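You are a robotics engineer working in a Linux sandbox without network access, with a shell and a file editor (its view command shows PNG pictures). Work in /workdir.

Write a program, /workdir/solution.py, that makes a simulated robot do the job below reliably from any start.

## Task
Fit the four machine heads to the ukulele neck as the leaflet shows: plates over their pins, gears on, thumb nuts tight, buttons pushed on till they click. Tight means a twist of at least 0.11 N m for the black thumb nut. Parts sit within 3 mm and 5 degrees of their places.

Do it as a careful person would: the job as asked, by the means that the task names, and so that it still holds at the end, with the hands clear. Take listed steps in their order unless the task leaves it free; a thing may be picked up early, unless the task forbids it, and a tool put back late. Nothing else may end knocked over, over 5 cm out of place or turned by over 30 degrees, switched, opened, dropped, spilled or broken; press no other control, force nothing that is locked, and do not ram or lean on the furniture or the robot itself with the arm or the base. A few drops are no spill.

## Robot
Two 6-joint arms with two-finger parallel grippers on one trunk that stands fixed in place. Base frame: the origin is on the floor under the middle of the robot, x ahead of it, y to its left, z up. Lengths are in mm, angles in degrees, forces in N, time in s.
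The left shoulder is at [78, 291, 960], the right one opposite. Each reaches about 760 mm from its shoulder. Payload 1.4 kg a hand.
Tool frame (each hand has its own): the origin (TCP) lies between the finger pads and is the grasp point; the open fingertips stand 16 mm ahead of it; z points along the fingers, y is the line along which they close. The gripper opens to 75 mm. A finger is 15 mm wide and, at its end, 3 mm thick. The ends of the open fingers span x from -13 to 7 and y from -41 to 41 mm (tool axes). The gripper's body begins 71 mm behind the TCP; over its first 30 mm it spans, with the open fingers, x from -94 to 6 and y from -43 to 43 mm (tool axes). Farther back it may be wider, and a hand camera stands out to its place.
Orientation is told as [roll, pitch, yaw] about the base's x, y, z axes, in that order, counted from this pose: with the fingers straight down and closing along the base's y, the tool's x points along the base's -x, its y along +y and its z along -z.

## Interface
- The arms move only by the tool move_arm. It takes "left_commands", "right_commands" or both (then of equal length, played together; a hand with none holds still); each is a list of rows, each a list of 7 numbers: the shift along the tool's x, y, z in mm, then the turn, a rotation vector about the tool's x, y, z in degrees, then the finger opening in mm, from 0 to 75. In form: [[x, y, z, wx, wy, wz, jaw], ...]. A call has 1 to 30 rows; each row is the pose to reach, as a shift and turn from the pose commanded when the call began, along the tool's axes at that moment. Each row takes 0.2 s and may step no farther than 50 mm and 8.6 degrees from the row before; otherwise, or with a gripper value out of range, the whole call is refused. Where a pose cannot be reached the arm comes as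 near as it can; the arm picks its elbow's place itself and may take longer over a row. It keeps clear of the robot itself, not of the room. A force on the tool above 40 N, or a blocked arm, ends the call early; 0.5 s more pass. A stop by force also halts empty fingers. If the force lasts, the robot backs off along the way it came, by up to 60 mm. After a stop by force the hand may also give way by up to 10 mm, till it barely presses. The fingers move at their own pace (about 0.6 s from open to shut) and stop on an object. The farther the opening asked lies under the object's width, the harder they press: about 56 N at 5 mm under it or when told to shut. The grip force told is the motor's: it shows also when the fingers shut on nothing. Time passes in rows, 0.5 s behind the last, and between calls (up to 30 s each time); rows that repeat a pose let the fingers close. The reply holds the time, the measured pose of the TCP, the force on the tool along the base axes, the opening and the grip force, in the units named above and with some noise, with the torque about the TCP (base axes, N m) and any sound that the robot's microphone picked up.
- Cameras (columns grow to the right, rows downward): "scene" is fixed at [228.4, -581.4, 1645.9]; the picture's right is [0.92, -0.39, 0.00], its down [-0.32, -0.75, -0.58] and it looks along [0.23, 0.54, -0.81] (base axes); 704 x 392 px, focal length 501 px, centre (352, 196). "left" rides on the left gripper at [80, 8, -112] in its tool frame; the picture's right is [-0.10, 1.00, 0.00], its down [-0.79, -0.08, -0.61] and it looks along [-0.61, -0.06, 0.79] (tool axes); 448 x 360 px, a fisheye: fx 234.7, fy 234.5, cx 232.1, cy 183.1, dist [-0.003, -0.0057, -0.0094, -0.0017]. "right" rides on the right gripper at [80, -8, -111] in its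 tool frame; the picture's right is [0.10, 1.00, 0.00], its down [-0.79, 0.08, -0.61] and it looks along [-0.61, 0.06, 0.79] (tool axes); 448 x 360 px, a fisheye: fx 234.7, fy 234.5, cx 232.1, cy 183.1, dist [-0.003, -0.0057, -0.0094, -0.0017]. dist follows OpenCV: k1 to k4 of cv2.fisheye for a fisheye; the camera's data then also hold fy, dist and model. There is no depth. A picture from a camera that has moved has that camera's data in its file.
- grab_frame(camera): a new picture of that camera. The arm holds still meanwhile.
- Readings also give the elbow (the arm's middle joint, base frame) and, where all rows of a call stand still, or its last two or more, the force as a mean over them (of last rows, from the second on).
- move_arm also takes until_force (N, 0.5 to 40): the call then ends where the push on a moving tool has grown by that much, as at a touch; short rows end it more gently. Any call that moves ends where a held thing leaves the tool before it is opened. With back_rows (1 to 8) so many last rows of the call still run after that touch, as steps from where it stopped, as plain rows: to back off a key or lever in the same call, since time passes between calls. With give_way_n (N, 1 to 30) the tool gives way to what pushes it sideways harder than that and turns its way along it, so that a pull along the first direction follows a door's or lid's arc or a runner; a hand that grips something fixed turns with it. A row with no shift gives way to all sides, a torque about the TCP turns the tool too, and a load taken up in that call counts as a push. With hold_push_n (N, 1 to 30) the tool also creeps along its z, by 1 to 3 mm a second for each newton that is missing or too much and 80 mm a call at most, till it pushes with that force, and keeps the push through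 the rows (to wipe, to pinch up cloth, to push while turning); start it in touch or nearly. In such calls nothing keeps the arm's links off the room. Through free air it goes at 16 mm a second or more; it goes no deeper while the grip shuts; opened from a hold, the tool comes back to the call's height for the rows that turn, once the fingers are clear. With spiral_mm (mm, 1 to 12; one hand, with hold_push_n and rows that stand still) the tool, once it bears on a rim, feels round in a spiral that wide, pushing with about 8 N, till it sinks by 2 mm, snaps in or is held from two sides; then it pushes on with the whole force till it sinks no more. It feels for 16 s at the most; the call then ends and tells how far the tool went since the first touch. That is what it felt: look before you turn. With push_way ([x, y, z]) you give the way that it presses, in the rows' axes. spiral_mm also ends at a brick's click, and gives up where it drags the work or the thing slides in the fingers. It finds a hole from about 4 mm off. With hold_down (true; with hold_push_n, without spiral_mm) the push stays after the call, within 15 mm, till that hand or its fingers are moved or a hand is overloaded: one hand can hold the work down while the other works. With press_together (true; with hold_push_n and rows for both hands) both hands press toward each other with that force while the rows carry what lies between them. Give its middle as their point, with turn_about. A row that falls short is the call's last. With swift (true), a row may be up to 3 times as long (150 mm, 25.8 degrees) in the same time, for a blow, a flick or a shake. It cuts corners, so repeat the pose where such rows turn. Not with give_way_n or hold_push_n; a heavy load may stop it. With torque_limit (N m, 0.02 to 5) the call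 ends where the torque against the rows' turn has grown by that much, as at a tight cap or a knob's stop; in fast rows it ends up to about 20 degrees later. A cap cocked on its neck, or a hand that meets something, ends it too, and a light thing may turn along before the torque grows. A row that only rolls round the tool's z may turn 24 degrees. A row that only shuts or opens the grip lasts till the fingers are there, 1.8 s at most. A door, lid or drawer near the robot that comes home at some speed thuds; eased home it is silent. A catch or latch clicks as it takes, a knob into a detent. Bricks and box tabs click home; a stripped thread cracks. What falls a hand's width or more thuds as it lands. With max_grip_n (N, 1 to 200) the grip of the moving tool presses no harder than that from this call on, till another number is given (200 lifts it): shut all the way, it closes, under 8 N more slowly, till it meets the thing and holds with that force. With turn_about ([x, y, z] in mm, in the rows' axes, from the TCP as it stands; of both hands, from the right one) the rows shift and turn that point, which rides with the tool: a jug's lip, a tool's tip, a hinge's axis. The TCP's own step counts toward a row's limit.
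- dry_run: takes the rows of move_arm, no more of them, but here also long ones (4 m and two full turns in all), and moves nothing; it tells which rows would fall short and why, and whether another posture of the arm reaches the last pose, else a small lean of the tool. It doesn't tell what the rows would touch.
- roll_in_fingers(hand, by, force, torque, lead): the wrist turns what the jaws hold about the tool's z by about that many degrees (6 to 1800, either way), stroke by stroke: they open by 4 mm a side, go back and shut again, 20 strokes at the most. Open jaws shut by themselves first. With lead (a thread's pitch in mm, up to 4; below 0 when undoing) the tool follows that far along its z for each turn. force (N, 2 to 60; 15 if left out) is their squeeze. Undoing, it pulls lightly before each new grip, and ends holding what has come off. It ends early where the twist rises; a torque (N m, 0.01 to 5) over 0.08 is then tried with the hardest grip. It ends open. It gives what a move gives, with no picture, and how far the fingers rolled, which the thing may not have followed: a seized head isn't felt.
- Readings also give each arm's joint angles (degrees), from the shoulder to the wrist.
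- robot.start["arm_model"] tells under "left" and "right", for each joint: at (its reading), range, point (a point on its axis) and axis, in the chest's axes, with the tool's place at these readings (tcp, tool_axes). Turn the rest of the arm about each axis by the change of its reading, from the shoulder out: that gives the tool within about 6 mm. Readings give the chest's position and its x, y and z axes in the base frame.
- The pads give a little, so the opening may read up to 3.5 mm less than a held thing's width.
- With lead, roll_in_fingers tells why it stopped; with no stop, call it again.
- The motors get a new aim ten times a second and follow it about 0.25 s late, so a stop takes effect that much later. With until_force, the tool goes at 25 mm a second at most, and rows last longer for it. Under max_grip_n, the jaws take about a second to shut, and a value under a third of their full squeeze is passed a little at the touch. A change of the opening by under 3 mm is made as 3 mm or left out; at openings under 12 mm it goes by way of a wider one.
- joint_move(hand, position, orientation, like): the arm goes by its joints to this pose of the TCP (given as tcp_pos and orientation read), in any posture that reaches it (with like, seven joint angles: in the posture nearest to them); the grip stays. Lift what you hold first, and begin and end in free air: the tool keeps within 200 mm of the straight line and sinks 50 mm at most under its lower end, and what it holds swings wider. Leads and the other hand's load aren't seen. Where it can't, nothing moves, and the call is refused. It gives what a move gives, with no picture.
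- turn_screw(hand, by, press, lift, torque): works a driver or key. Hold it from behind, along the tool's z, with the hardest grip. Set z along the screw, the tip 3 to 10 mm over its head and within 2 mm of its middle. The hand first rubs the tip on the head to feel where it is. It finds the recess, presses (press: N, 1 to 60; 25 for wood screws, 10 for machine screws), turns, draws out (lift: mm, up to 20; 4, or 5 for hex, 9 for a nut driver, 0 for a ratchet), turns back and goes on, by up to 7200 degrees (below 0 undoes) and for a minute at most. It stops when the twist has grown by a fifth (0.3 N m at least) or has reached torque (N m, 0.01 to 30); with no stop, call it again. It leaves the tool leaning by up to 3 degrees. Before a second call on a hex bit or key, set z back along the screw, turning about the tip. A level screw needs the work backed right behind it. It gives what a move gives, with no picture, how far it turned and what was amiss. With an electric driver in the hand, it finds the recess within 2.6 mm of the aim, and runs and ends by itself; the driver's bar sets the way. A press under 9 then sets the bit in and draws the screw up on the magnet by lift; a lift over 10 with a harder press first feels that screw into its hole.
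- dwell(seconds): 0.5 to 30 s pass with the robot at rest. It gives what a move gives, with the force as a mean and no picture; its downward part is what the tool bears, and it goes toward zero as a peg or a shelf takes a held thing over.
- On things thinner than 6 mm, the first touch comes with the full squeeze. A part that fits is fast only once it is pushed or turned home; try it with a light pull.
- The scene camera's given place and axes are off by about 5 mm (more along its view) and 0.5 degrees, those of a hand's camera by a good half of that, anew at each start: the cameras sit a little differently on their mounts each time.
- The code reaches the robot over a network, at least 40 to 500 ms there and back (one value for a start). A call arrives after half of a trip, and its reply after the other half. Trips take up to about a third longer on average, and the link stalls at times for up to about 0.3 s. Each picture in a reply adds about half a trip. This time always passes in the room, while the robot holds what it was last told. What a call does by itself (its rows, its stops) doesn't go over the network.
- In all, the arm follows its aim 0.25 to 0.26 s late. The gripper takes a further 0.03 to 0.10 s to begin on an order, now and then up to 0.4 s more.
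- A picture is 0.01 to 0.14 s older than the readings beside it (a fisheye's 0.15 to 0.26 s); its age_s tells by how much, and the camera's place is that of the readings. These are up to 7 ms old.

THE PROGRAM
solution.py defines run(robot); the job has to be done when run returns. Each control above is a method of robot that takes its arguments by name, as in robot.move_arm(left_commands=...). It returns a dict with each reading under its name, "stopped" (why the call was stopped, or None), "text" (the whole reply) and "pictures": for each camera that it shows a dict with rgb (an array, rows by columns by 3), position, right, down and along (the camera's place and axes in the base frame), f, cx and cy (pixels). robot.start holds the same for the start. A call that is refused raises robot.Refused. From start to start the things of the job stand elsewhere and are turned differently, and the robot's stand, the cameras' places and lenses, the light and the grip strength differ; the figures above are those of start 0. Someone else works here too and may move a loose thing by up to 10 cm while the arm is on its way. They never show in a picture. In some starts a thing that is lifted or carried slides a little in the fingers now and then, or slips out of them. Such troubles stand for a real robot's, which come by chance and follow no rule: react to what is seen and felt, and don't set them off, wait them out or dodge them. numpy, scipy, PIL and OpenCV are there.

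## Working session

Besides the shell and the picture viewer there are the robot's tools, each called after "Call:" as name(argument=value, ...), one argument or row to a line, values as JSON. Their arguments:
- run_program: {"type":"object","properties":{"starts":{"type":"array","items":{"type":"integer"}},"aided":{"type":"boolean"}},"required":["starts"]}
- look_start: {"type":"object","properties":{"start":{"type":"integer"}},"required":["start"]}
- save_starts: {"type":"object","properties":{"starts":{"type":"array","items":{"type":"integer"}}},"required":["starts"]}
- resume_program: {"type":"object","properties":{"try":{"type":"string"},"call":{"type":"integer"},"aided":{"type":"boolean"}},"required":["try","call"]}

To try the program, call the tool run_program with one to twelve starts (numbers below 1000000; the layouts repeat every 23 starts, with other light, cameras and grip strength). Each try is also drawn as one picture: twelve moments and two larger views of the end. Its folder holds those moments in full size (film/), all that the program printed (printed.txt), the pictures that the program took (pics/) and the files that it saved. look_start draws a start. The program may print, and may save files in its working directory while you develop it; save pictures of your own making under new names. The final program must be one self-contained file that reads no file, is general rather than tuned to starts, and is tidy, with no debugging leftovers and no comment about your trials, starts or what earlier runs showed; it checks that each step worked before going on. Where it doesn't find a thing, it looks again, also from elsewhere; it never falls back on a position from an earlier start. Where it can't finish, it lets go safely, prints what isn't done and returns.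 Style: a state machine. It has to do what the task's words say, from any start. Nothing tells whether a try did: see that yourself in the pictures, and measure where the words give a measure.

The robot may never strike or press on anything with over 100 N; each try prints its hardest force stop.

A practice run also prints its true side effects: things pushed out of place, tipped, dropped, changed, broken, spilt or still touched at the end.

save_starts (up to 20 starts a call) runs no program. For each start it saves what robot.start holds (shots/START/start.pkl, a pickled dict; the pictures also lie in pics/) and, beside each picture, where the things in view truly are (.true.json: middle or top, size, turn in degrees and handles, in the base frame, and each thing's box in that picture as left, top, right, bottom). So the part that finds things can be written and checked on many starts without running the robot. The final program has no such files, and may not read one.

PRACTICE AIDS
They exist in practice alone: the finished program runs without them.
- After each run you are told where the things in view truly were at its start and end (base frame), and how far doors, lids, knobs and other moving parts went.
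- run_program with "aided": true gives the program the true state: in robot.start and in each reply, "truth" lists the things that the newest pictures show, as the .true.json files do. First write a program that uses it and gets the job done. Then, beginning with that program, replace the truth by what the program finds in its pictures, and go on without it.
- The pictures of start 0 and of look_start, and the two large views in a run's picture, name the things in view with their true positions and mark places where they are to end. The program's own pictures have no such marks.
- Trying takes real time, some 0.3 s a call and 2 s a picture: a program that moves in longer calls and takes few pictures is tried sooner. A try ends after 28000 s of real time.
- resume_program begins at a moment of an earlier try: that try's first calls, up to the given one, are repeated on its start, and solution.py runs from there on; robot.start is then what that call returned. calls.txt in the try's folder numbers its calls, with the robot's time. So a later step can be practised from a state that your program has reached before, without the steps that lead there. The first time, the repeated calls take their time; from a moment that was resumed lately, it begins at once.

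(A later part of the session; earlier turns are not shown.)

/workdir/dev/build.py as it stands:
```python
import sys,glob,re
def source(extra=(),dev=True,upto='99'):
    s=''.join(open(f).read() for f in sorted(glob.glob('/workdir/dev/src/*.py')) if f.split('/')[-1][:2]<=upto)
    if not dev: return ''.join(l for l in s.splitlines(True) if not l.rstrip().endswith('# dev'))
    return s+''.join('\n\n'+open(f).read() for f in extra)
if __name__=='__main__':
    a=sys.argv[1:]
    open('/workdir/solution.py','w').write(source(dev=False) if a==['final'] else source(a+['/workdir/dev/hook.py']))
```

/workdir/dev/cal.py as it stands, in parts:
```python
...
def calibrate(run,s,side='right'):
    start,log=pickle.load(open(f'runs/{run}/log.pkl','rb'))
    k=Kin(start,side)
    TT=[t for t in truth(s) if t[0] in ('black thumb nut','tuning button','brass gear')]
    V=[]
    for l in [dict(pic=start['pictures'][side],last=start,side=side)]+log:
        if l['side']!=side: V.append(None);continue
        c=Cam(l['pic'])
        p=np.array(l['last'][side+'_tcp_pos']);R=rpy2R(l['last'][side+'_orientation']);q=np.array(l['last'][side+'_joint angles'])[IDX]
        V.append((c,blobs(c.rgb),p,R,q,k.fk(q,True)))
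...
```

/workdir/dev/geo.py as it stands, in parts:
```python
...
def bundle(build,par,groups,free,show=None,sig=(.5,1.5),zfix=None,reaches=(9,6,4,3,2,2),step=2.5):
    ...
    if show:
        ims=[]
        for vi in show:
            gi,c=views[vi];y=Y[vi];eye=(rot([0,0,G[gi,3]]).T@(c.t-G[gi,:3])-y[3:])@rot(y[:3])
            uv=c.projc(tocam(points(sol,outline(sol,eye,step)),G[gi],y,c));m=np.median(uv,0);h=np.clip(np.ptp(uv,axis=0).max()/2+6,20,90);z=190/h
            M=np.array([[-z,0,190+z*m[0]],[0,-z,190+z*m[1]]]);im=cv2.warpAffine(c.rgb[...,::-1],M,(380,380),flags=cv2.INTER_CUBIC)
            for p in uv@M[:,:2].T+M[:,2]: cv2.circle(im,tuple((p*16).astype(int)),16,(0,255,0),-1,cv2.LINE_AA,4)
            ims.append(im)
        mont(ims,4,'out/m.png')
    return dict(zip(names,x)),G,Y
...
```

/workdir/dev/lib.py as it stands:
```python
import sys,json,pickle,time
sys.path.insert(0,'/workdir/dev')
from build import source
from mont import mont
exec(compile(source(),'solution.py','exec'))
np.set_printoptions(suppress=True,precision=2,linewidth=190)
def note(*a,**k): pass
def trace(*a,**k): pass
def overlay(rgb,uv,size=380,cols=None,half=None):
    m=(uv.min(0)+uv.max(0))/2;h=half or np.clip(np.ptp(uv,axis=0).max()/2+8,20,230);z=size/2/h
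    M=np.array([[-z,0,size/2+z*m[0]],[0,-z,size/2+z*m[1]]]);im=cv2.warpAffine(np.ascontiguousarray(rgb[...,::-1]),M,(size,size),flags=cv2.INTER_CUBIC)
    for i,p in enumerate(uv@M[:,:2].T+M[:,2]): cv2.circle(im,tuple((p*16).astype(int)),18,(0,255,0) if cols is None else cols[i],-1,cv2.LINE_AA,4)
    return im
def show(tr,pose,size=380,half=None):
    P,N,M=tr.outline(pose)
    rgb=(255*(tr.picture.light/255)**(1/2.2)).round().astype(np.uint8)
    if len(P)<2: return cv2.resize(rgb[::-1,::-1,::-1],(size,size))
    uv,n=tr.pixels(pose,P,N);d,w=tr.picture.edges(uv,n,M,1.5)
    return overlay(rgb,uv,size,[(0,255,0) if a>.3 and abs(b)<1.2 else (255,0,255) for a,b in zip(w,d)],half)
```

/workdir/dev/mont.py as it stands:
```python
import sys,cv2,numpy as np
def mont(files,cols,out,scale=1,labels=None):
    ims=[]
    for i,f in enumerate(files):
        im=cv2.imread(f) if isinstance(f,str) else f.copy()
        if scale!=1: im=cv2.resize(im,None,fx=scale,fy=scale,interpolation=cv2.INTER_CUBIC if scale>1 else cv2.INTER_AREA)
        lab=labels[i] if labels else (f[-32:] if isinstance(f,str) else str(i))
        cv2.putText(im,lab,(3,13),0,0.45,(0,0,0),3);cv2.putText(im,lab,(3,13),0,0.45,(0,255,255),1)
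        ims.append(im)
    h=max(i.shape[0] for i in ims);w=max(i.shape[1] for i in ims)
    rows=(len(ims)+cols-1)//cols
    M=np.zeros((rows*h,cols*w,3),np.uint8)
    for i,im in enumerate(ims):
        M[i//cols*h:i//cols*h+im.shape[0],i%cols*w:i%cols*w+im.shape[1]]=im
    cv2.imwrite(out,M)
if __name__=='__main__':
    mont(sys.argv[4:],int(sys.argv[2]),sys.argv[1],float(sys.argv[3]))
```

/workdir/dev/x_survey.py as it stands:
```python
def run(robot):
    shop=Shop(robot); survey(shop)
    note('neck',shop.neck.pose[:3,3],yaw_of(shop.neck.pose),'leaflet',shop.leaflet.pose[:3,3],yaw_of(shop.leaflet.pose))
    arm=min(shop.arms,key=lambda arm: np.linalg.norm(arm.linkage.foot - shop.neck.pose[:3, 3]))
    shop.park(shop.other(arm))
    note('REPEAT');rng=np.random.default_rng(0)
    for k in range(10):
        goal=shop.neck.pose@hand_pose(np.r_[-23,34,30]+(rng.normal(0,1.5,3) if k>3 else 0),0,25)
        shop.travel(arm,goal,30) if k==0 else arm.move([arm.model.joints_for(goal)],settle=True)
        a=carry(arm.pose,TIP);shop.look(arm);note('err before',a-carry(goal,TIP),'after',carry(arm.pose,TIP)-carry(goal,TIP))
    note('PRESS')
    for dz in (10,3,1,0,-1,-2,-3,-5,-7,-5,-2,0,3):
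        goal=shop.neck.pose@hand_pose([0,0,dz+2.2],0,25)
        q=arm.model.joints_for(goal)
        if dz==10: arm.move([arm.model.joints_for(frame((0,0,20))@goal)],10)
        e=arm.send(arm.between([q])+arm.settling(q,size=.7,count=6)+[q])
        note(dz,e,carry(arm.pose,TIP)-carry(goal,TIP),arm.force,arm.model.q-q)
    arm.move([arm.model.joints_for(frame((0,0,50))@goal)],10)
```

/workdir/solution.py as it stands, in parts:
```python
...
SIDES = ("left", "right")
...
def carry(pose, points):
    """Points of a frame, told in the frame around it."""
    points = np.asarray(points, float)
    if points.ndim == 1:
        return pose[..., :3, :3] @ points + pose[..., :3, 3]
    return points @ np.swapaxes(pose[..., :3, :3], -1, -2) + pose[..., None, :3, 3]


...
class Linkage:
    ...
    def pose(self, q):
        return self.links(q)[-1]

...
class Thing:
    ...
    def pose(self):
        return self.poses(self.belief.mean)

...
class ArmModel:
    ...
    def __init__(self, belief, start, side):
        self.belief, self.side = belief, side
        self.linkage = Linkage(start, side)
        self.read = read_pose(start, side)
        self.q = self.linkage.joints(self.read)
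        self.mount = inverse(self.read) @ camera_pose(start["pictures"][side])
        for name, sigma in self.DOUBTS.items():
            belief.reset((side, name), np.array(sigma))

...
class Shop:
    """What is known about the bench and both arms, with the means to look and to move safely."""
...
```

Call:
run_program(
  starts=[16,14,7],
)

```text
start 16: the program crashed; ended at 32 s after 12 calls; force stops 0; side effects: none; picture: runs/012_start16/film.png
truly, at the start (base frame, mm): machine head middle [363.0, -50.0, 746.0], turned -76.0 degrees; brass gear middle [251.0, -148.0, 744.0], turned -23.0 degrees; machine head middle [326.0, -129.0, 746.0], turned -92.0 degrees; brass gear middle [362.0, 30.0, 744.0], turned 28.0 degrees; machine head middle [269.0, -256.0, 746.0], turned -70.0 degrees; machine head middle [323.0, -339.0, 746.0], turned -66.0 degrees; brass gear middle [314.0, 179.0, 744.0], turned -84.0 degrees; black thumb nut middle [520.0, 162.0, 745.0], turned -112.0 degrees; tuning button middle [264.0, 141.0, 744.0], turned -50.0 degrees; black thumb nut middle [387.0, 144.0, 745.0], turned -149.0 degrees; tuning button middle [246.0, 82.0, 744.0], turned -130.0 degrees; black thumb nut middle [387.0, -232.0, 745.0], turned -15.0 degrees; tuning button middle [299.0, -19.0, 744.0], turned -92.0 degrees; black thumb nut middle [320.0, 100.0, 745.0], turned 127.0 degrees; tuning button middle [277.0, -73.0, 744.0], turned -84.0 degrees; lamp jewel middle [302.0, 230.0, 751.0], turned -90.0 degrees
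truly, at the end (base frame, mm): machine head middle [363.0, -50.0, 746.0], turned -76.0 degrees; brass gear middle [251.0, -148.0, 744.0], turned -23.0 degrees; machine head middle [326.0, -129.0, 746.0], turned -92.0 degrees; brass gear middle [362.0, 30.0, 744.0], turned 28.0 degrees; machine head middle [269.0, -256.0, 746.0], turned -70.0 degrees; brass gear middle [671.0, 148.0, 744.0], turned -24.0 degrees; machine head middle [323.0, -339.0, 746.0], turned -66.0 degrees; brass gear middle [314.0, 179.0, 744.0], turned -84.0 degrees; black thumb nut middle [520.0, 162.0, 745.0], turned -112.0 degrees; tuning button middle [264.0, 141.0, 744.0], turned -50.0 degrees; black thumb nut middle [387.0, 144.0, 745.0], turned -149.0 degrees; tuning button middle [246.0, 82.0, 744.0], turned -130.0 degrees; black thumb nut middle [387.0, -232.0, 745.0], turned -15.0 degrees; tuning button middle [299.0, -19.0, 744.0], turned -92.0 degrees; black thumb nut middle [320.0, 100.0, 745.0], turned 127.0 degrees; tuning button middle [277.0, -73.0, 744.0], turned -84.0 degrees
[2 t=5]   see fingers ok sup 0.84 n 100 sur 1.5 [-3.38 -0.96  0.84  0.08 -0.3   0.01]
[4 t=9]   see fingers ok sup 0.98 n 102 sur 1.2 [ 2.14  1.52 -0.59 -0.09 -0.18 -0.01]
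[6 t=14]   see fingers ok sup 0.97 n 100 sur 0.6 [ 0.02 -0.04  0.08  0.04 -0.14 -0.06]
[8 t=20]   see fingers ok sup 0.99 n 102 sur 0.5 [ 0.03  0.02 -0.03  0.05 -0.12 -0.01]
[8 t=20] neck 0.6817076 436.0 -46.0 780.0 0
[11 t=28]   see neck ok sup 0.88 n 177 sur 0.7 [ 8.67  2.59  8.52 -0.82 -0.1   0.95]






























cpu 1
Traceback (most recent call last):
  File "solution.py", line 1206, in run
    try: _run(_Rec(robot))
         ~~~~^^^^^^^^^^^^^
  File "solution.py", line 1162, in run
    shop=Shop(robot); survey(shop)
                      ~~~~~~^^^^^^
  File "solution.py", line 1147, in survey
    if not calibrate(shop, arm, (260, 320, 400, 500), 190, 3):
           ~~~~~~~~~^^^^^^^^^^^^^^^^^^^^^^^^^^^^^^^^^^^^^^^^^
  File "solution.py", line 1098, in calibrate
    shop.travel(arm, poses[merit.argmax()], 75)
    ~~~~~~~~~~~^^^^^^^^^^^^^^^^^^^^^^^^^^^^^^^^
  File "solution.py", line 988, in travel
    arm.move(min(routes, key=lambda route: route[0])[1], jaw, settle)
    ~~~~~~~~^^^^^^^^^^^^^^^^^^^^^^^^^^^^^^^^^^^^^^^^^^^^^^^^^^^^^^^^^
  File "solution.py", line 773, in move
    raise Trouble(f"the {self.side} arm ended early: {ended}")
<run_path>.Trouble: the right arm ended early: right hand out of reach, approached as far as the arm can

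start 14: the program ran to its end; ended at 241 s after 91 calls; force stops 0; side effects: none; picture: runs/012_start14/film.png
truly, at the start (base frame, mm): machine head middle [300.0, -339.0, 746.0], turned -124.0 degrees; brass gear middle [397.0, -275.0, 744.0], turned -161.0 degrees; machine head middle [218.0, -360.0, 746.0], turned -155.0 degrees; brass gear middle [521.0, -134.0, 744.0], turned -135.0 degrees; machine head middle [175.0, -438.0, 746.0], turned -135.0 degrees; brass gear middle [348.0, -117.0, 744.0], turned -73.0 degrees; machine head middle [111.0, -538.0, 746.0], turned -154.0 degrees; brass gear middle [196.0, -294.0, 744.0], turned -133.0 degrees; black thumb nut middle [567.0, -211.0, 745.0], turned 21.0 degrees; tuning button middle [421.0, -123.0, 744.0], turned -145.0 degrees; black thumb nut middle [450.0, -74.0, 745.0], turned 66.0 degrees; tuning button middle [420.0, -201.0, 744.0], turned -157.0 degrees; black thumb nut middle [498.0, -216.0, 745.0], turned 177.0 degrees; tuning button middle [365.0, -228.0, 744.0], turned -124.0 degrees; black thumb nut middle [472.0, 16.0, 745.0], turned -28.0 degrees; tuning button middle [277.0, -258.0, 744.0], turned -115.0 degrees
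truly, at the end (base frame, mm): machine head middle [300.0, -339.0, 746.0], turned -124.0 degrees; brass gear middle [397.0, -275.0, 744.0], turned -161.0 degrees; machine head middle [218.0, -360.0, 746.0], turned -155.0 degrees; brass gear middle [521.0, -134.0, 744.0], turned -135.0 degrees; machine head middle [175.0, -438.0, 746.0], turned -135.0 degrees; brass gear middle [348.0, -117.0, 744.0], turned -73.0 degrees; machine head middle [111.0, -538.0, 746.0], turned -154.0 degrees; brass gear middle [196.0, -294.0, 744.0], turned -133.0 degrees; black thumb nut middle [567.0, -211.0, 745.0], turned 21.0 degrees; tuning button middle [421.0, -123.0, 744.0], turned -145.0 degrees; black thumb nut middle [450.0, -74.0, 745.0], turned 66.0 degrees; tuning button middle [420.0, -201.0, 744.0], turned -157.0 degrees; black thumb nut middle [498.0, -216.0, 745.0], turned 177.0 degrees; tuning button middle [365.0, -228.0, 744.0], turned -124.0 degrees; black thumb nut middle [472.0, 16.0, 745.0], turned -28.0 degrees; tuning button middle [277.0, -258.0, 744.0], turned -115.0 degrees

[62 t=181]   see neck ok sup 0.59 n 199 sur 1.3 [ 0.14 -0.15  0.13 -0.06  0.   -0.03]
[62 t=181] err before [-0.33 -0.73  0.47] after [-0.41 -0.54  0.45]
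[64 t=184]   see neck ok sup 0.58 n 199 sur 0.6 [ 0.1  -0.04 -0.01 -0.02 -0.   -0.01]
[64 t=184] err before [-0.55 -0.48  0.58] after [-0.62 -0.39  0.56]
[66 t=187]   see neck ok sup 0.56 n 199 sur 0.9 [ 0.04 -0.15  0.01 -0.05  0.   -0.01]
[66 t=187] err before [-0.88 -0.21 -0.55] after [-0.87 -0.11 -0.52]
[68 t=191]   see neck ok sup 0.55 n 199 sur 0.6 [-0.08 -0.03 -0.12 -0.01  0.02 -0.02]
[68 t=191] err before [-1.19 -0.02 -0.  ] after [-1.14 -0.04  0.04]
[70 t=194]   see neck ok sup 0.55 n 199 sur 1.0 [-0.25  0.06 -0.24  0.    0.03 -0.02]
[70 t=194] err before [-0.92  0.6   0.45] after [-0.83  0.43  0.57]
[72 t=197]   see neck ok sup 0.57 n 198 sur 1.2 [ 0.3  -0.05  0.28 -0.   -0.06 -0.04]
[72 t=197] err before [-1.38 -1.09 -0.91] after [-1.56 -0.88 -1.  ]
[74 t=201]   see neck ok sup 0.56 n 197 sur 0.5 [ 0.13  0.07  0.1   0.02 -0.03 -0.02]
[74 t=201] err before [-0.32 -1.14  0.12] after [-0.45 -1.09  0.06]
[76 t=204]   see neck ok sup 0.52 n 197 sur 0.9 [ 0.17 -0.42 -0.1  -0.01  0.01 -0.1 ]
[76 t=204] err before [-1.22 -0.31 -0.67] after [-1.12  0.08 -0.55]
[76 t=204] PRESS
[78 t=208] 10 None [-0.58  0.24  0.25] [-0.3  0.3 -1. ] [ 0.1  -0.14  0.14  0.02  0.02  0.13]
[79 t=211] 3 None [ 0.52 -0.24  1.68] [-0.1  0.4 -0.3] [ 0.01 -0.2  -0.15  0.25  0.07 -0.01]
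[80 t=214] 1 None [-0.46  0.06  1.51] [-0.5  0.9  2.7] [-0.07 -0.4   0.19  0.05 -0.18 -0.1 ]
[81 t=216] 0 None [-0.5  -0.06  2.49] [-0.3  1.1  1.4] [-0.05 -0.42 -0.11  0.55 -0.1  -0.12]
[82 t=219] -1 None [-0.49 -0.13  3.4 ] [-0.4  0.1  2. ] [-0.1  -0.6  -0.1   0.64 -0.2  -0.19]
[83 t=221] -2 None [-0.4  -0.06  4.29] [-1.2  0.1  4.5] [-0.05 -0.66 -0.27  0.96 -0.1  -0.12]
[84 t=224] -3 None [-0.47 -0.08  5.3 ] [-1.2  0.4  5.2] [ 0.   -0.94 -0.09  0.84 -0.03 -0.31]
[85 t=227] -5 None [-0.36  0.17  7.1 ] [-2.   0.1  4.9] [-0.06 -1.22 -0.21  1.21 -0.24 -0.29]
[86 t=229] -7 None [-0.35  0.05  9.  ] [-2.2  1.1  6.5] [-0.02 -1.52 -0.29  1.52 -0.15 -0.45]
[87 t=232] -5 None [-0.38  0.12  7.1 ] [-1.8  0.4  3.9] [ 0.01 -1.12 -0.37  1.42 -0.05 -0.17]
[88 t=234] -2 None [-0.48 -0.17  4.3 ] [-1.6  0.4  3.6] [-0.07 -0.76 -0.1   0.76 -0.09 -0.07]
[89 t=237] 0 None [ 0.45 -0.4   2.5 ] [0.1 0.6 0.5] [-0.07 -0.47  0.06  0.08 -0.05 -0.14]
[90 t=240] 3 None [-0.44 -0.14  0.08] [ 0.   1.  -0.4] [ 0.03  0.04 -0.12  0.28  0.12  0.09]






























cpu 7

start 7: the program ran to its end; ended at 230 s after 92 calls; force stops 0; side effects: none; picture: runs/012_start7/film.png
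truly, at the start (base frame, mm): machine head middle [407.0, -15.0, 746.0], turned -102.0 degrees; brass gear middle [416.0, 140.0, 744.0], turned 178.0 degrees; machine head middle [422.0, -114.0, 746.0], turned -68.0 degrees; brass gear middle [350.0, 223.0, 744.0], turned 5.0 degrees; machine head middle [340.0, -208.0, 746.0], turned -71.0 degrees; brass gear middle [294.0, -139.0, 744.0], turned 179.0 degrees; machine head middle [422.0, -204.0, 746.0], turned -70.0 degrees; brass gear middle [499.0, 211.0, 744.0], turned 116.0 degrees; black thumb nut middle [294.0, -71.0, 745.0], turned 105.0 degrees; tuning button middle [351.0, 166.0, 744.0], turned -85.0 degrees; black thumb nut middle [283.0, 132.0, 745.0], turned 178.0 degrees; tuning button middle [436.0, 51.0, 744.0], turned -116.0 degrees; black thumb nut middle [414.0, 195.0, 745.0], turned -43.0 degrees; tuning button middle [362.0, 96.0, 744.0], turned -82.0 degrees; black thumb nut middle [390.0, 42.0, 745.0], turned 57.0 degrees; tuning button middle [302.0, -26.0, 744.0], turned -63.0 degrees
truly, at the end (base frame, mm): machine head middle [407.0, -15.0, 746.0], turned -102.0 degrees; brass gear middle [416.0, 140.0, 744.0], turned 178.0 degrees; machine head middle [422.0, -114.0, 746.0], turned -68.0 degrees; brass gear middle [350.0, 223.0, 744.0], turned 5.0 degrees; machine head middle [340.0, -208.0, 746.0], turned -71.0 degrees; brass gear middle [294.0, -139.0, 744.0], turned 179.0 degrees; machine head middle [422.0, -204.0, 746.0], turned -70.0 degrees; brass gear middle [499.0, 211.0, 744.0], turned 116.0 degrees; black thumb nut middle [294.0, -71.0, 745.0], turned 105.0 degrees; tuning button middle [351.0, 166.0, 744.0], turned -85.0 degrees; black thumb nut middle [283.0,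 132.0, 745.0], turned 178.0 degrees; tuning button middle [436.0, 51.0, 744.0], turned -116.0 degrees; black thumb nut middle [414.0, 195.0, 745.0], turned -43.0 degrees; tuning button middle [362.0, 96.0, 744.0], turned -82.0 degrees; black thumb nut middle [390.0, 42.0, 745.0], turned 57.0 degrees; tuning button middle [302.0, -26.0, 744.0], turned -63.0 degrees

[63 t=175]   see neck ok sup 0.58 n 198 sur 2.2 [-0.26 -0.47 -0.11 -0.02  0.04 -0.08]
[63 t=175] err before [-0.33 -2.15  1.43] after [-0.05 -1.85  1.37]
[65 t=178]   see neck ok sup 0.53 n 198 sur 0.7 [ 0.24  0.09 -0.03 -0.02 -0.06  0.02]
[65 t=178] err before [-0.58 -1.09  0.1 ] after [-0.83 -1.11  0.03]
[67 t=181]   see neck ok sup 0.60 n 200 sur 1.3 [ 0.07  0.5  -0.06  0.05  0.02  0.05]
[67 t=181] err before [ 0.44 -1.03  2.71] after [ 0.3  -1.39  2.74]
[69 t=184]   see neck ok sup 0.56 n 199 sur 1.5 [-0.53 -0.77  0.02 -0.04  0.02 -0.08]
[69 t=184] err before [ 0.2  -1.82  1.  ] after [ 0.73 -1.19  0.97]
[71 t=186]   see neck ok sup 0.55 n 198 sur 0.5 [-0.04  0.14 -0.09 -0.02  0.02  0.06]
[71 t=186] err before [-1.4  -1.37  0.93] after [-1.39 -1.47  1.06]
[73 t=189]   see neck ok sup 0.57 n 197 sur 0.8 [-0.35 -0.68  0.02 -0.05  0.02 -0.05]
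[73 t=189] err before [-0.89 -1.2   0.81] after [-0.55 -0.62  0.74]
[75 t=192]   see neck ok sup 0.54 n 195 sur 0.7 [ 0.12  0.22  0.06  0.04 -0.01  0.01]
[75 t=192] err before [-0.25 -1.66  0.54] after [-0.33 -1.87  0.53]
[77 t=195]   see neck ok sup 0.54 n 197 sur 1.5 [-0.4  -0.47 -0.22 -0.05  0.06 -0.03]
[77 t=195] err before [-1.22 -1.59  0.78] after [-0.84 -1.22  0.96]
[77 t=195] PRESS
[79 t=199] 10 None [-0.3  -1.95  2.06] [-0.3  0.4  0.8] [-0.07 -0.17 -0.2   0.16  0.15 -0.12]
[80 t=202] 3 None [ 0.2  -1.24  1.02] [ 0.  -0.8  0.6] [-0.06  0.02 -0.27  0.14  0.11  0.06]
[81 t=204] 1 None [-0.42 -1.65  1.71] [ 0.7  1.1 -0.1] [-0.11 -0.16 -0.09  0.1   0.18  0.02]
[82 t=206] 0 None [ 0.09 -2.16  2.21] [ 0.5 -0.1  0.5] [-0.13 -0.14 -0.22  0.11  0.13 -0.15]
[83 t=209] -1 None [-0.21 -2.16  3.23] [-0.1  0.6  0.9] [-0.2  -0.3  -0.15  0.19 -0.03 -0.2 ]
[84 t=211] -2 None [-0.4  -1.53  4.24] [-0.5  1.   1.4] [-0.2  -0.42 -0.17  0.4  -0.12 -0.04]
[85 t=214] -3 None [-0.04 -1.89  5.21] [-0.5  1.   1.5] [-0.14 -0.39 -0.47  0.64  0.11  0.2 ]
[86 t=216] -5 None [ 0.38 -1.27  7.02] [-0.4  0.6  2. ] [-0.09 -0.61 -0.47  0.81  0.01  0.08]
[87 t=219] -7 None [ 0.21 -1.45  8.85] [-2.4  1.6  2.6] [-0.19 -0.88 -0.37  0.89 -0.22  0.01]
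[88 t=221] -5 None [ 1.   -2.16  7.42] [ 1.7 -0.9  1.5] [-0.2  -0.48 -0.77  0.9  -0.22  0.  ]
[89 t=224] -2 None [ 0.88 -2.06  4.21] [ 0.2  0.3 -0.2] [-0.16 -0.2  -0.56  0.46 -0.14 -0.16]
[90 t=226] 0 None [ 0.35 -1.87  2.29] [0.7 1.1 0.7] [-0.13 -0.03 -0.47  0.34  0.02 -0.08]
[91 t=229] 3 None [ 0.01 -2.   -0.53] [ 0.1  0.  -0.5] [-0.09  0.26 -0.37  0.06  0.23 -0.08]






























cpu 7
```

```bash
cd /workdir
cat > dev/replay.py <<'E'
from lib import *
import lib,glob
class End(BaseException): pass
class Replay:
    class Refused(Exception): pass
    def __init__(s,run,until=None):
        s.dir=glob.glob(f'/workdir/runs/{run}*')[0];s.start,s.log=pickle.load(open(s.dir+'/log.pkl','rb'));s.n=0;s.until=until or len(s.log)
    def __getattr__(s,name):
        def call(**k):
            if s.n>=s.until: raise End('end')
            nm,kw,r=s.log[s.n];s.n+=1
            if nm!=name: raise End(f'call {s.n}: {name} but was {nm}')
            if 'refused' in r: raise s.Refused(r['refused'])
            r=dict(r)
            if r.get('pictures'): r['pictures']={c:dict(p,rgb=cv2.imread(f'{s.dir}/pics/{s.n:03d}_{c}.png')[...,::-1].copy()) for c,p in r['pictures'].items()}
            return r
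        return call
def replay(run,body,until=None,verbose=False):
    "returns robot, traces; robot.shop is the Shop"
    r=Replay(run,until);T=[]
    def tr(tag,*a): T.append((r.n,tag,*a))
    lib.trace=tr
    lib.note=(lambda *a:print(r.n,*a)) if verbose else (lambda *a:None)
    init=Shop.__init__
    def keep(s,rob): r.shop=s;init(s,rob)
    Shop.__init__=keep
    try: body(r)
    except End as e: print('replay:',e,r.n)
    except Trouble as e: print('trouble',e,r.n)
    finally: Shop.__init__=init
    return r,T
def script(path):
    exec(open(path).read(),lib.__dict__);return lib.run
E
grep -v '^$' runs/012_start7/printed.txt | head -36 | cut -c1-130; python3 - <<'E'
import pickle
st,log=pickle.load(open('/workdir/runs/012_start16/log.pkl','rb'))
r=log[-1][2];print([v for k,v in r.items() if 'reach' in k],r['right_joint angles'],r['right_tcp_pos'],r['right_orientation'],r['left_tcp_pos'],len(log[-1][1]['right_commands']))
E
cat > dev/t1.py <<'E'
from replay import *
ims=[]
for run in('012_start7','012_start14'):
    r,T=replay(run,script('dev/x_survey.py'));shop=r.shop
    S=[t for t in T if t[1]=='sight' and t[2]=='neck']
    for t in (S[0],S[4],S[-1]): ims.append(show(t[3],t[4].pose,460))
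    H=shop.heights;h=sum(H.layers).astype(np.uint8)*28;im=cv2.applyColorMap(h,cv2.COLORMAP_JET);im[h==0]=40;im[H.bare]=(150,190,210)
    for th in(shop.leaflet,shop.neck):
        c=(carry(th.pose,th.shape.solids[0].corners)[:,:2]-H.CORNER)/H.CELL;cv2.polylines(im,[cv2.convexHull(c[:,::-1].astype(np.int32))],True,(255,255,255))
    ims.append(cv2.resize(im[::-1,::-1],None,fx=.93,fy=.93))
    for side in SIDES: print(side,*[f'{k} {shop.belief.mean[shop.belief.blocks[side,k]]}' for k in('zero','gain','sag','foot','wrist')])
    print(shop.bench.pose[2,3],shop.neck.pose[:3,3])
mont(ims,4,'out/m.png')
E
python3 dev/t1.py
```

```text
[2 t=4]   see fingers ok sup 0.62 n 104 sur 1.1 [ 1.22 -0.73 -1.33  0.26 -0.05 -0.2 ]
[4 t=8]   see fingers ok sup 0.88 n 106 sur 2.5 [ 1.45  1.68 -5.87  0.06 -0.27 -0.11]
[6 t=13]   see fingers ok sup 0.98 n 102 sur 0.8 [-0.03  0.1  -0.22  0.11 -0.14  0.18]
[8 t=18]   see fingers ok sup 0.96 n 106 sur 0.6 [-0.05 -0.03 -0.24  0.02 -0.05 -0.  ]
[8 t=18] neck 0.52203393 466.0 -58.0 810.1 -5
[11 t=25]   see neck ok sup 0.91 n 142 sur 2.5 [ 25.33  58.32 -24.27  -0.33   0.28   1.1 ]
[13 t=30]   see neck ok sup 0.61 n 106 sur 2.3 [  0.82  -3.04 -15.6    1.13   1.94   0.24]
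[15 t=34]   see neck ok sup 0.87 n 139 sur 1.1 [ 0.84  1.68 -0.47  0.15  0.18 -0.05]
[18 t=42]   see neck ok sup 0.85 n 177 sur 1.2 [-10.27  10.89  -2.91  -0.77   0.44   2.49]
[20 t=47]   see neck ok sup 0.75 n 105 sur 1.5 [ 0.32 -4.41 -2.36 -0.03 -0.37 -0.35]
[22 t=51]   see neck ok sup 0.84 n 135 sur 0.8 [ 0.91  0.39 -0.36 -0.06 -0.03 -0.09]
[22 t=51] leaflet [ 70. -76.   3.] 185.11186
[24 t=57]   see neck ok sup 0.76 n 224 sur 0.8 [-0.33 -0.07 -0.69 -0.22  0.05 -0.03]
[26 t=64]   see neck ok sup 0.80 n 218 sur 1.5 [-3.12  0.62  0.62  0.14 -0.61  0.06]
[29 t=73]   see neck ok sup 0.76 n 41 sur 0.9 [-3.04  0.33 -1.48  0.04  0.28 -0.04]
[31 t=79]   see neck NO sup 1.00 n 34 sur 1.1 [ 1.51  2.57 -1.82  0.29 -0.03  0.15]
[33 t=85]   see neck ok sup 0.85 n 130 sur 0.8 [-0.74  1.69  0.51  0.16  0.05  0.13]
[41 t=113]   see neck ok sup 0.73 n 218 sur 1.3 [ 0.78  1.   -0.79  0.04  0.39 -0.04]
[43 t=118]   see neck NO sup 0.37 n 212 sur 1.2 [ 3.46 -0.01 -0.41 -0.29 -0.11 -0.13]
[46 t=126]   see neck ok sup 0.48 n 217 sur 1.3 [-2.16  0.77 -0.14 -0.09  1.22 -0.09]
[50 t=137]   see neck ok sup 0.87 n 83 sur 1.3 [ 1.98 -1.94 -1.05 -0.05 -0.   -0.33]
[52 t=142]   see neck ok sup 0.91 n 74 sur 1.3 [-1.12  0.47 -2.07  0.47  0.29 -0.27]
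[56 t=155]   see neck ok sup 0.76 n 102 sur 0.6 [ 0.53 -0.65  0.5   0.   -0.04 -0.15]
[56 t=155] neck [497.13   7.94 784.73] -0.28 leaflet [567.46 -73.77 736.23] 2.37
[57 t=163] REPEAT
[59 t=169]   see neck ok sup 0.56 n 198 sur 0.7 [ 0.23  0.4  -0.38  0.03  0.12  0.14]
[59 t=169] err before [-0.64 -2.23  1.69] after [-0.99 -2.5   1.77]
[61 t=172]   see neck ok sup 0.56 n 197 sur 0.6 [ 0.16  0.03 -0.08 -0.03  0.04  0.06]
[61 t=172] err before [-0.79 -2.24  0.77] after [-0.96 -2.25  0.65]
[63 t=175]   see neck ok sup 0.58 n 198 sur 2.2 [-0.26 -0.47 -0.11 -0.02  0.04 -0.08]
[63 t=175] err before [-0.33 -2.15  1.43] after [-0.05 -1.85  1.37]
[65 t=178]   see neck ok sup 0.53 n 198 sur 0.7 [ 0.24  0.09 -0.03 -0.02 -0.06  0.02]
[65 t=178] err before [-0.58 -1.09  0.1 ] after [-0.83 -1.11  0.03]
[67 t=181]   see neck ok sup 0.60 n 200 sur 1.3 [ 0.07  0.5  -0.06  0.05  0.02  0.05]
[67 t=181] err before [ 0.44 -1.03  2.71] after [ 0.3  -1.39  2.74]
[69 t=184]   see neck ok sup 0.56 n 199 sur 1.5 [-0.53 -0.77  0.02 -0.04  0.02 -0.08]
["row 11 (row 11: the arm would meet the robot's body; short by 9.0 mm and 1.0 degrees)"] [28.0, -51.8, 0.0, 134.8, 59.1, 86.9, -5.0] [200.1, -219.9, 996.3] [-0.8, -38.0, 34.3] [294.2, 349.1, 1009.6] 21[ WARN:0@0.344] global loadsave.cpp:275 findDecoder imread_('/workdir/runs/012_start7/pics/004_right.png'): can't open/read file: check file path/integrity
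Traceback (most recent call last):
  File "/workdir/dev/t1.py", line 4, in <module>
    r,T=replay(run,script('dev/x_survey.py'));shop=r.shop
        ~~~~~~^^^^^^^^^^^^^^^^^^^^^^^^^^^^^^^
  File "/workdir/dev/replay.py", line 27, in replay
    try: body(r)
         ~~~~^^^
  File "<string>", line 2, in run
  File "solution.py", line 1142, in survey
    lookouts = find_neck(shop)
  File "solution.py", line 1024, in find_neck
    views.append(shop.look(arm))
                 ~~~~~~~~~^^^^^
  File "solution.py", line 896, in look
    data = self.robot.grab_frame(camera=arm.side)["pictures"][arm.side]
           ~~~~~~~~~~~~~~~~~~~~~^^^^^^^^^^^^^^^^^
  File "/workdir/dev/replay.py", line 15, in call
    if r.get('pictures'): r['pictures']={c:dict(p,rgb=cv2.imread(f'{s.dir}/pics/{s.n:03d}_{c}.png')[...,::-1].copy()) for c,p in r['pictures'].items()}
                                                      ~~~~~~~~~~~~~~~~~~~~~~~~~~~~~~~~~~~~~~~~~~~~~^^^^^^^^^^
TypeError: 'NoneType' object is not subscriptable
```

View /workdir/out/m.png

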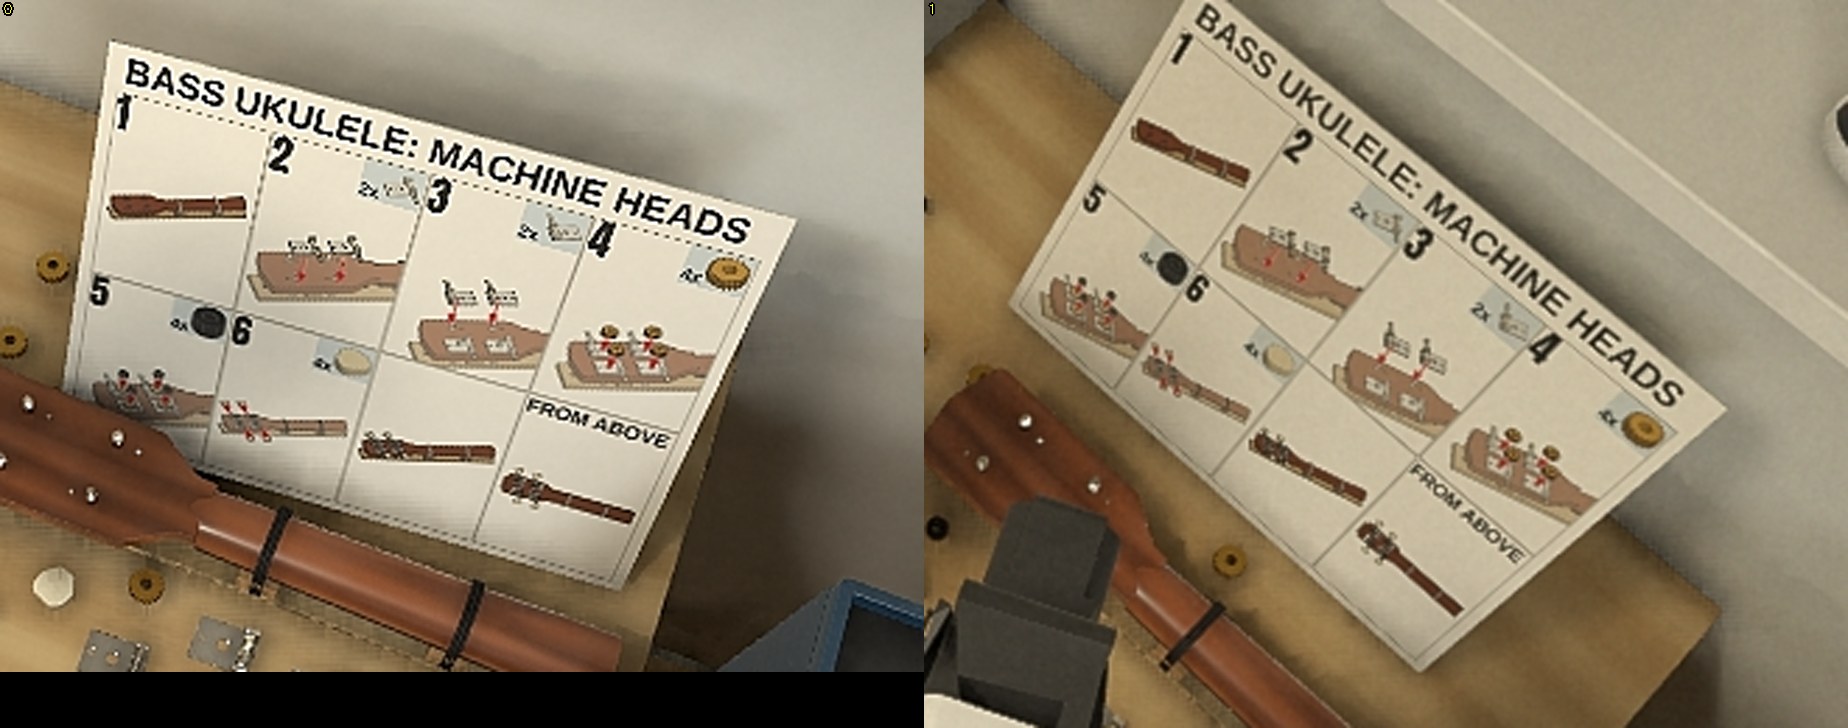

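```bash
cd /workdir && ls runs/012_start7/pics | grep png | tr '\n' ' '; du -sh runs; df -h /workdir | tail -1; head -12 runs/012_start7/calls.txt | cut -c1-150
```

```text
000_left.png 000_right.png 000_scene.png 002_left.png 005_right.png 007_left.png 010_right.png 014_right.png 016_right.png 019_right.png 023_left.png 025_left.png 028_left.png 031_left.png 034_left.png 038_left.png 041_left.png 044_left.png 047_left.png 051_left.png 056_right.png 058_right.png 062_right.png 065_right.png 067_right.png 070_right.png 072_right.png 075_right.png 079_left.png 081_left.png 083_left.png 085_left.png 088_left.png 090_left.png 092_left.png 095_left.png 097_left.png 099_left.png 259M	runs
/dev/vda        252G  1.8G   80G   3% /
1 3.6 s move_arm
2 3.8 s grab_frame
3 8.2 s move_arm
4 8.3 s grab_frame
5 12.9 s move_arm
6 13.0 s grab_frame
7 17.6 s move_arm
8 17.8 s grab_frame
9 21.4 s move_arm
10 25.3 s move_arm
11 25.4 s grab_frame
12 29.8 s move_arm
```

```bash
cd /workdir && python3 - <<'E'
p='dev/replay.py';s=open(p).read()
s=s.replace("s.until=until or len(s.log)","s.until=until or len(s.log)\n        s.files=sorted((f for f in glob.glob(s.dir+'/pics/*.png') if '/000_' not in f),key=lambda f:int(f.split('/')[-1].split('_')[0]));s.k=0\n        assert len(s.files)==sum(l[0]=='grab_frame' for l in s.log),len(s.files)")
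s=s.replace("cv2.imread(f'{s.dir}/pics/{s.n:03d}_{c}.png')[...,::-1].copy()) for c,p in r['pictures'].items()}","cv2.imread(s.files[s.k])[...,::-1].copy()) for c,p in r['pictures'].items()};s.k+=1")
open(p,'w').write(s)
E
python3 dev/t1.py
```

```text
left zero [-0.33  0.92 -0.81 -0.56 -0.75  0.65] gain [ 0.04  0.09  0.1  -0.15 -0.02  0.01] sag [0.   0.19 0.13 0.82 0.1  0.  ] foot [ 0.44 -0.38  0.64  0.1  -0.02 -0.01] wrist [ 0.33  0.19 -2.61 -0.09  0.14  0.07]
right zero [-0.03  0.19  0.55 -1.74 -0.84 -3.47] gain [-0.09  0.03 -0.03  0.03 -0.07  0.13] sag [0.   0.08 0.06 0.04 0.25 0.  ] foot [-0.89 -0.57 -0.27 -0.06 -0.02 -0.  ] wrist [ 0.5   1.01 -1.71  0.26 -0.32 -0.64]
735.5528579653767 [497.09   7.95 784.05]
left zero [-1.12 -0.52 -0.51 -2.13  0.52  2.72] gain [ 0.18  0.1   0.07 -0.12 -0.08  0.11] sag [ 0.    0.29  0.05 -0.14  0.3   0.  ] foot [-1.2   1.9   0.76  0.17 -0.18 -0.04] wrist [-0.03 -0.56 -2.04 -0.08 -0.25  0.48]
right zero [-1.23 -1.02  0.81  0.44 -0.63  3.08] gain [-0.15  0.27 -0.02 -0.05 -0.02 -0.07] sag [0.   0.54 0.21 0.71 0.06 0.  ] foot [ 1.91 -1.79 -1.33  0.43 -0.18 -0.05] wrist [-0.85  0.34 -3.06 -0.09 -0.74  0.49]
740.8329890720315 [ 422.68 -347.7   789.34]
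```

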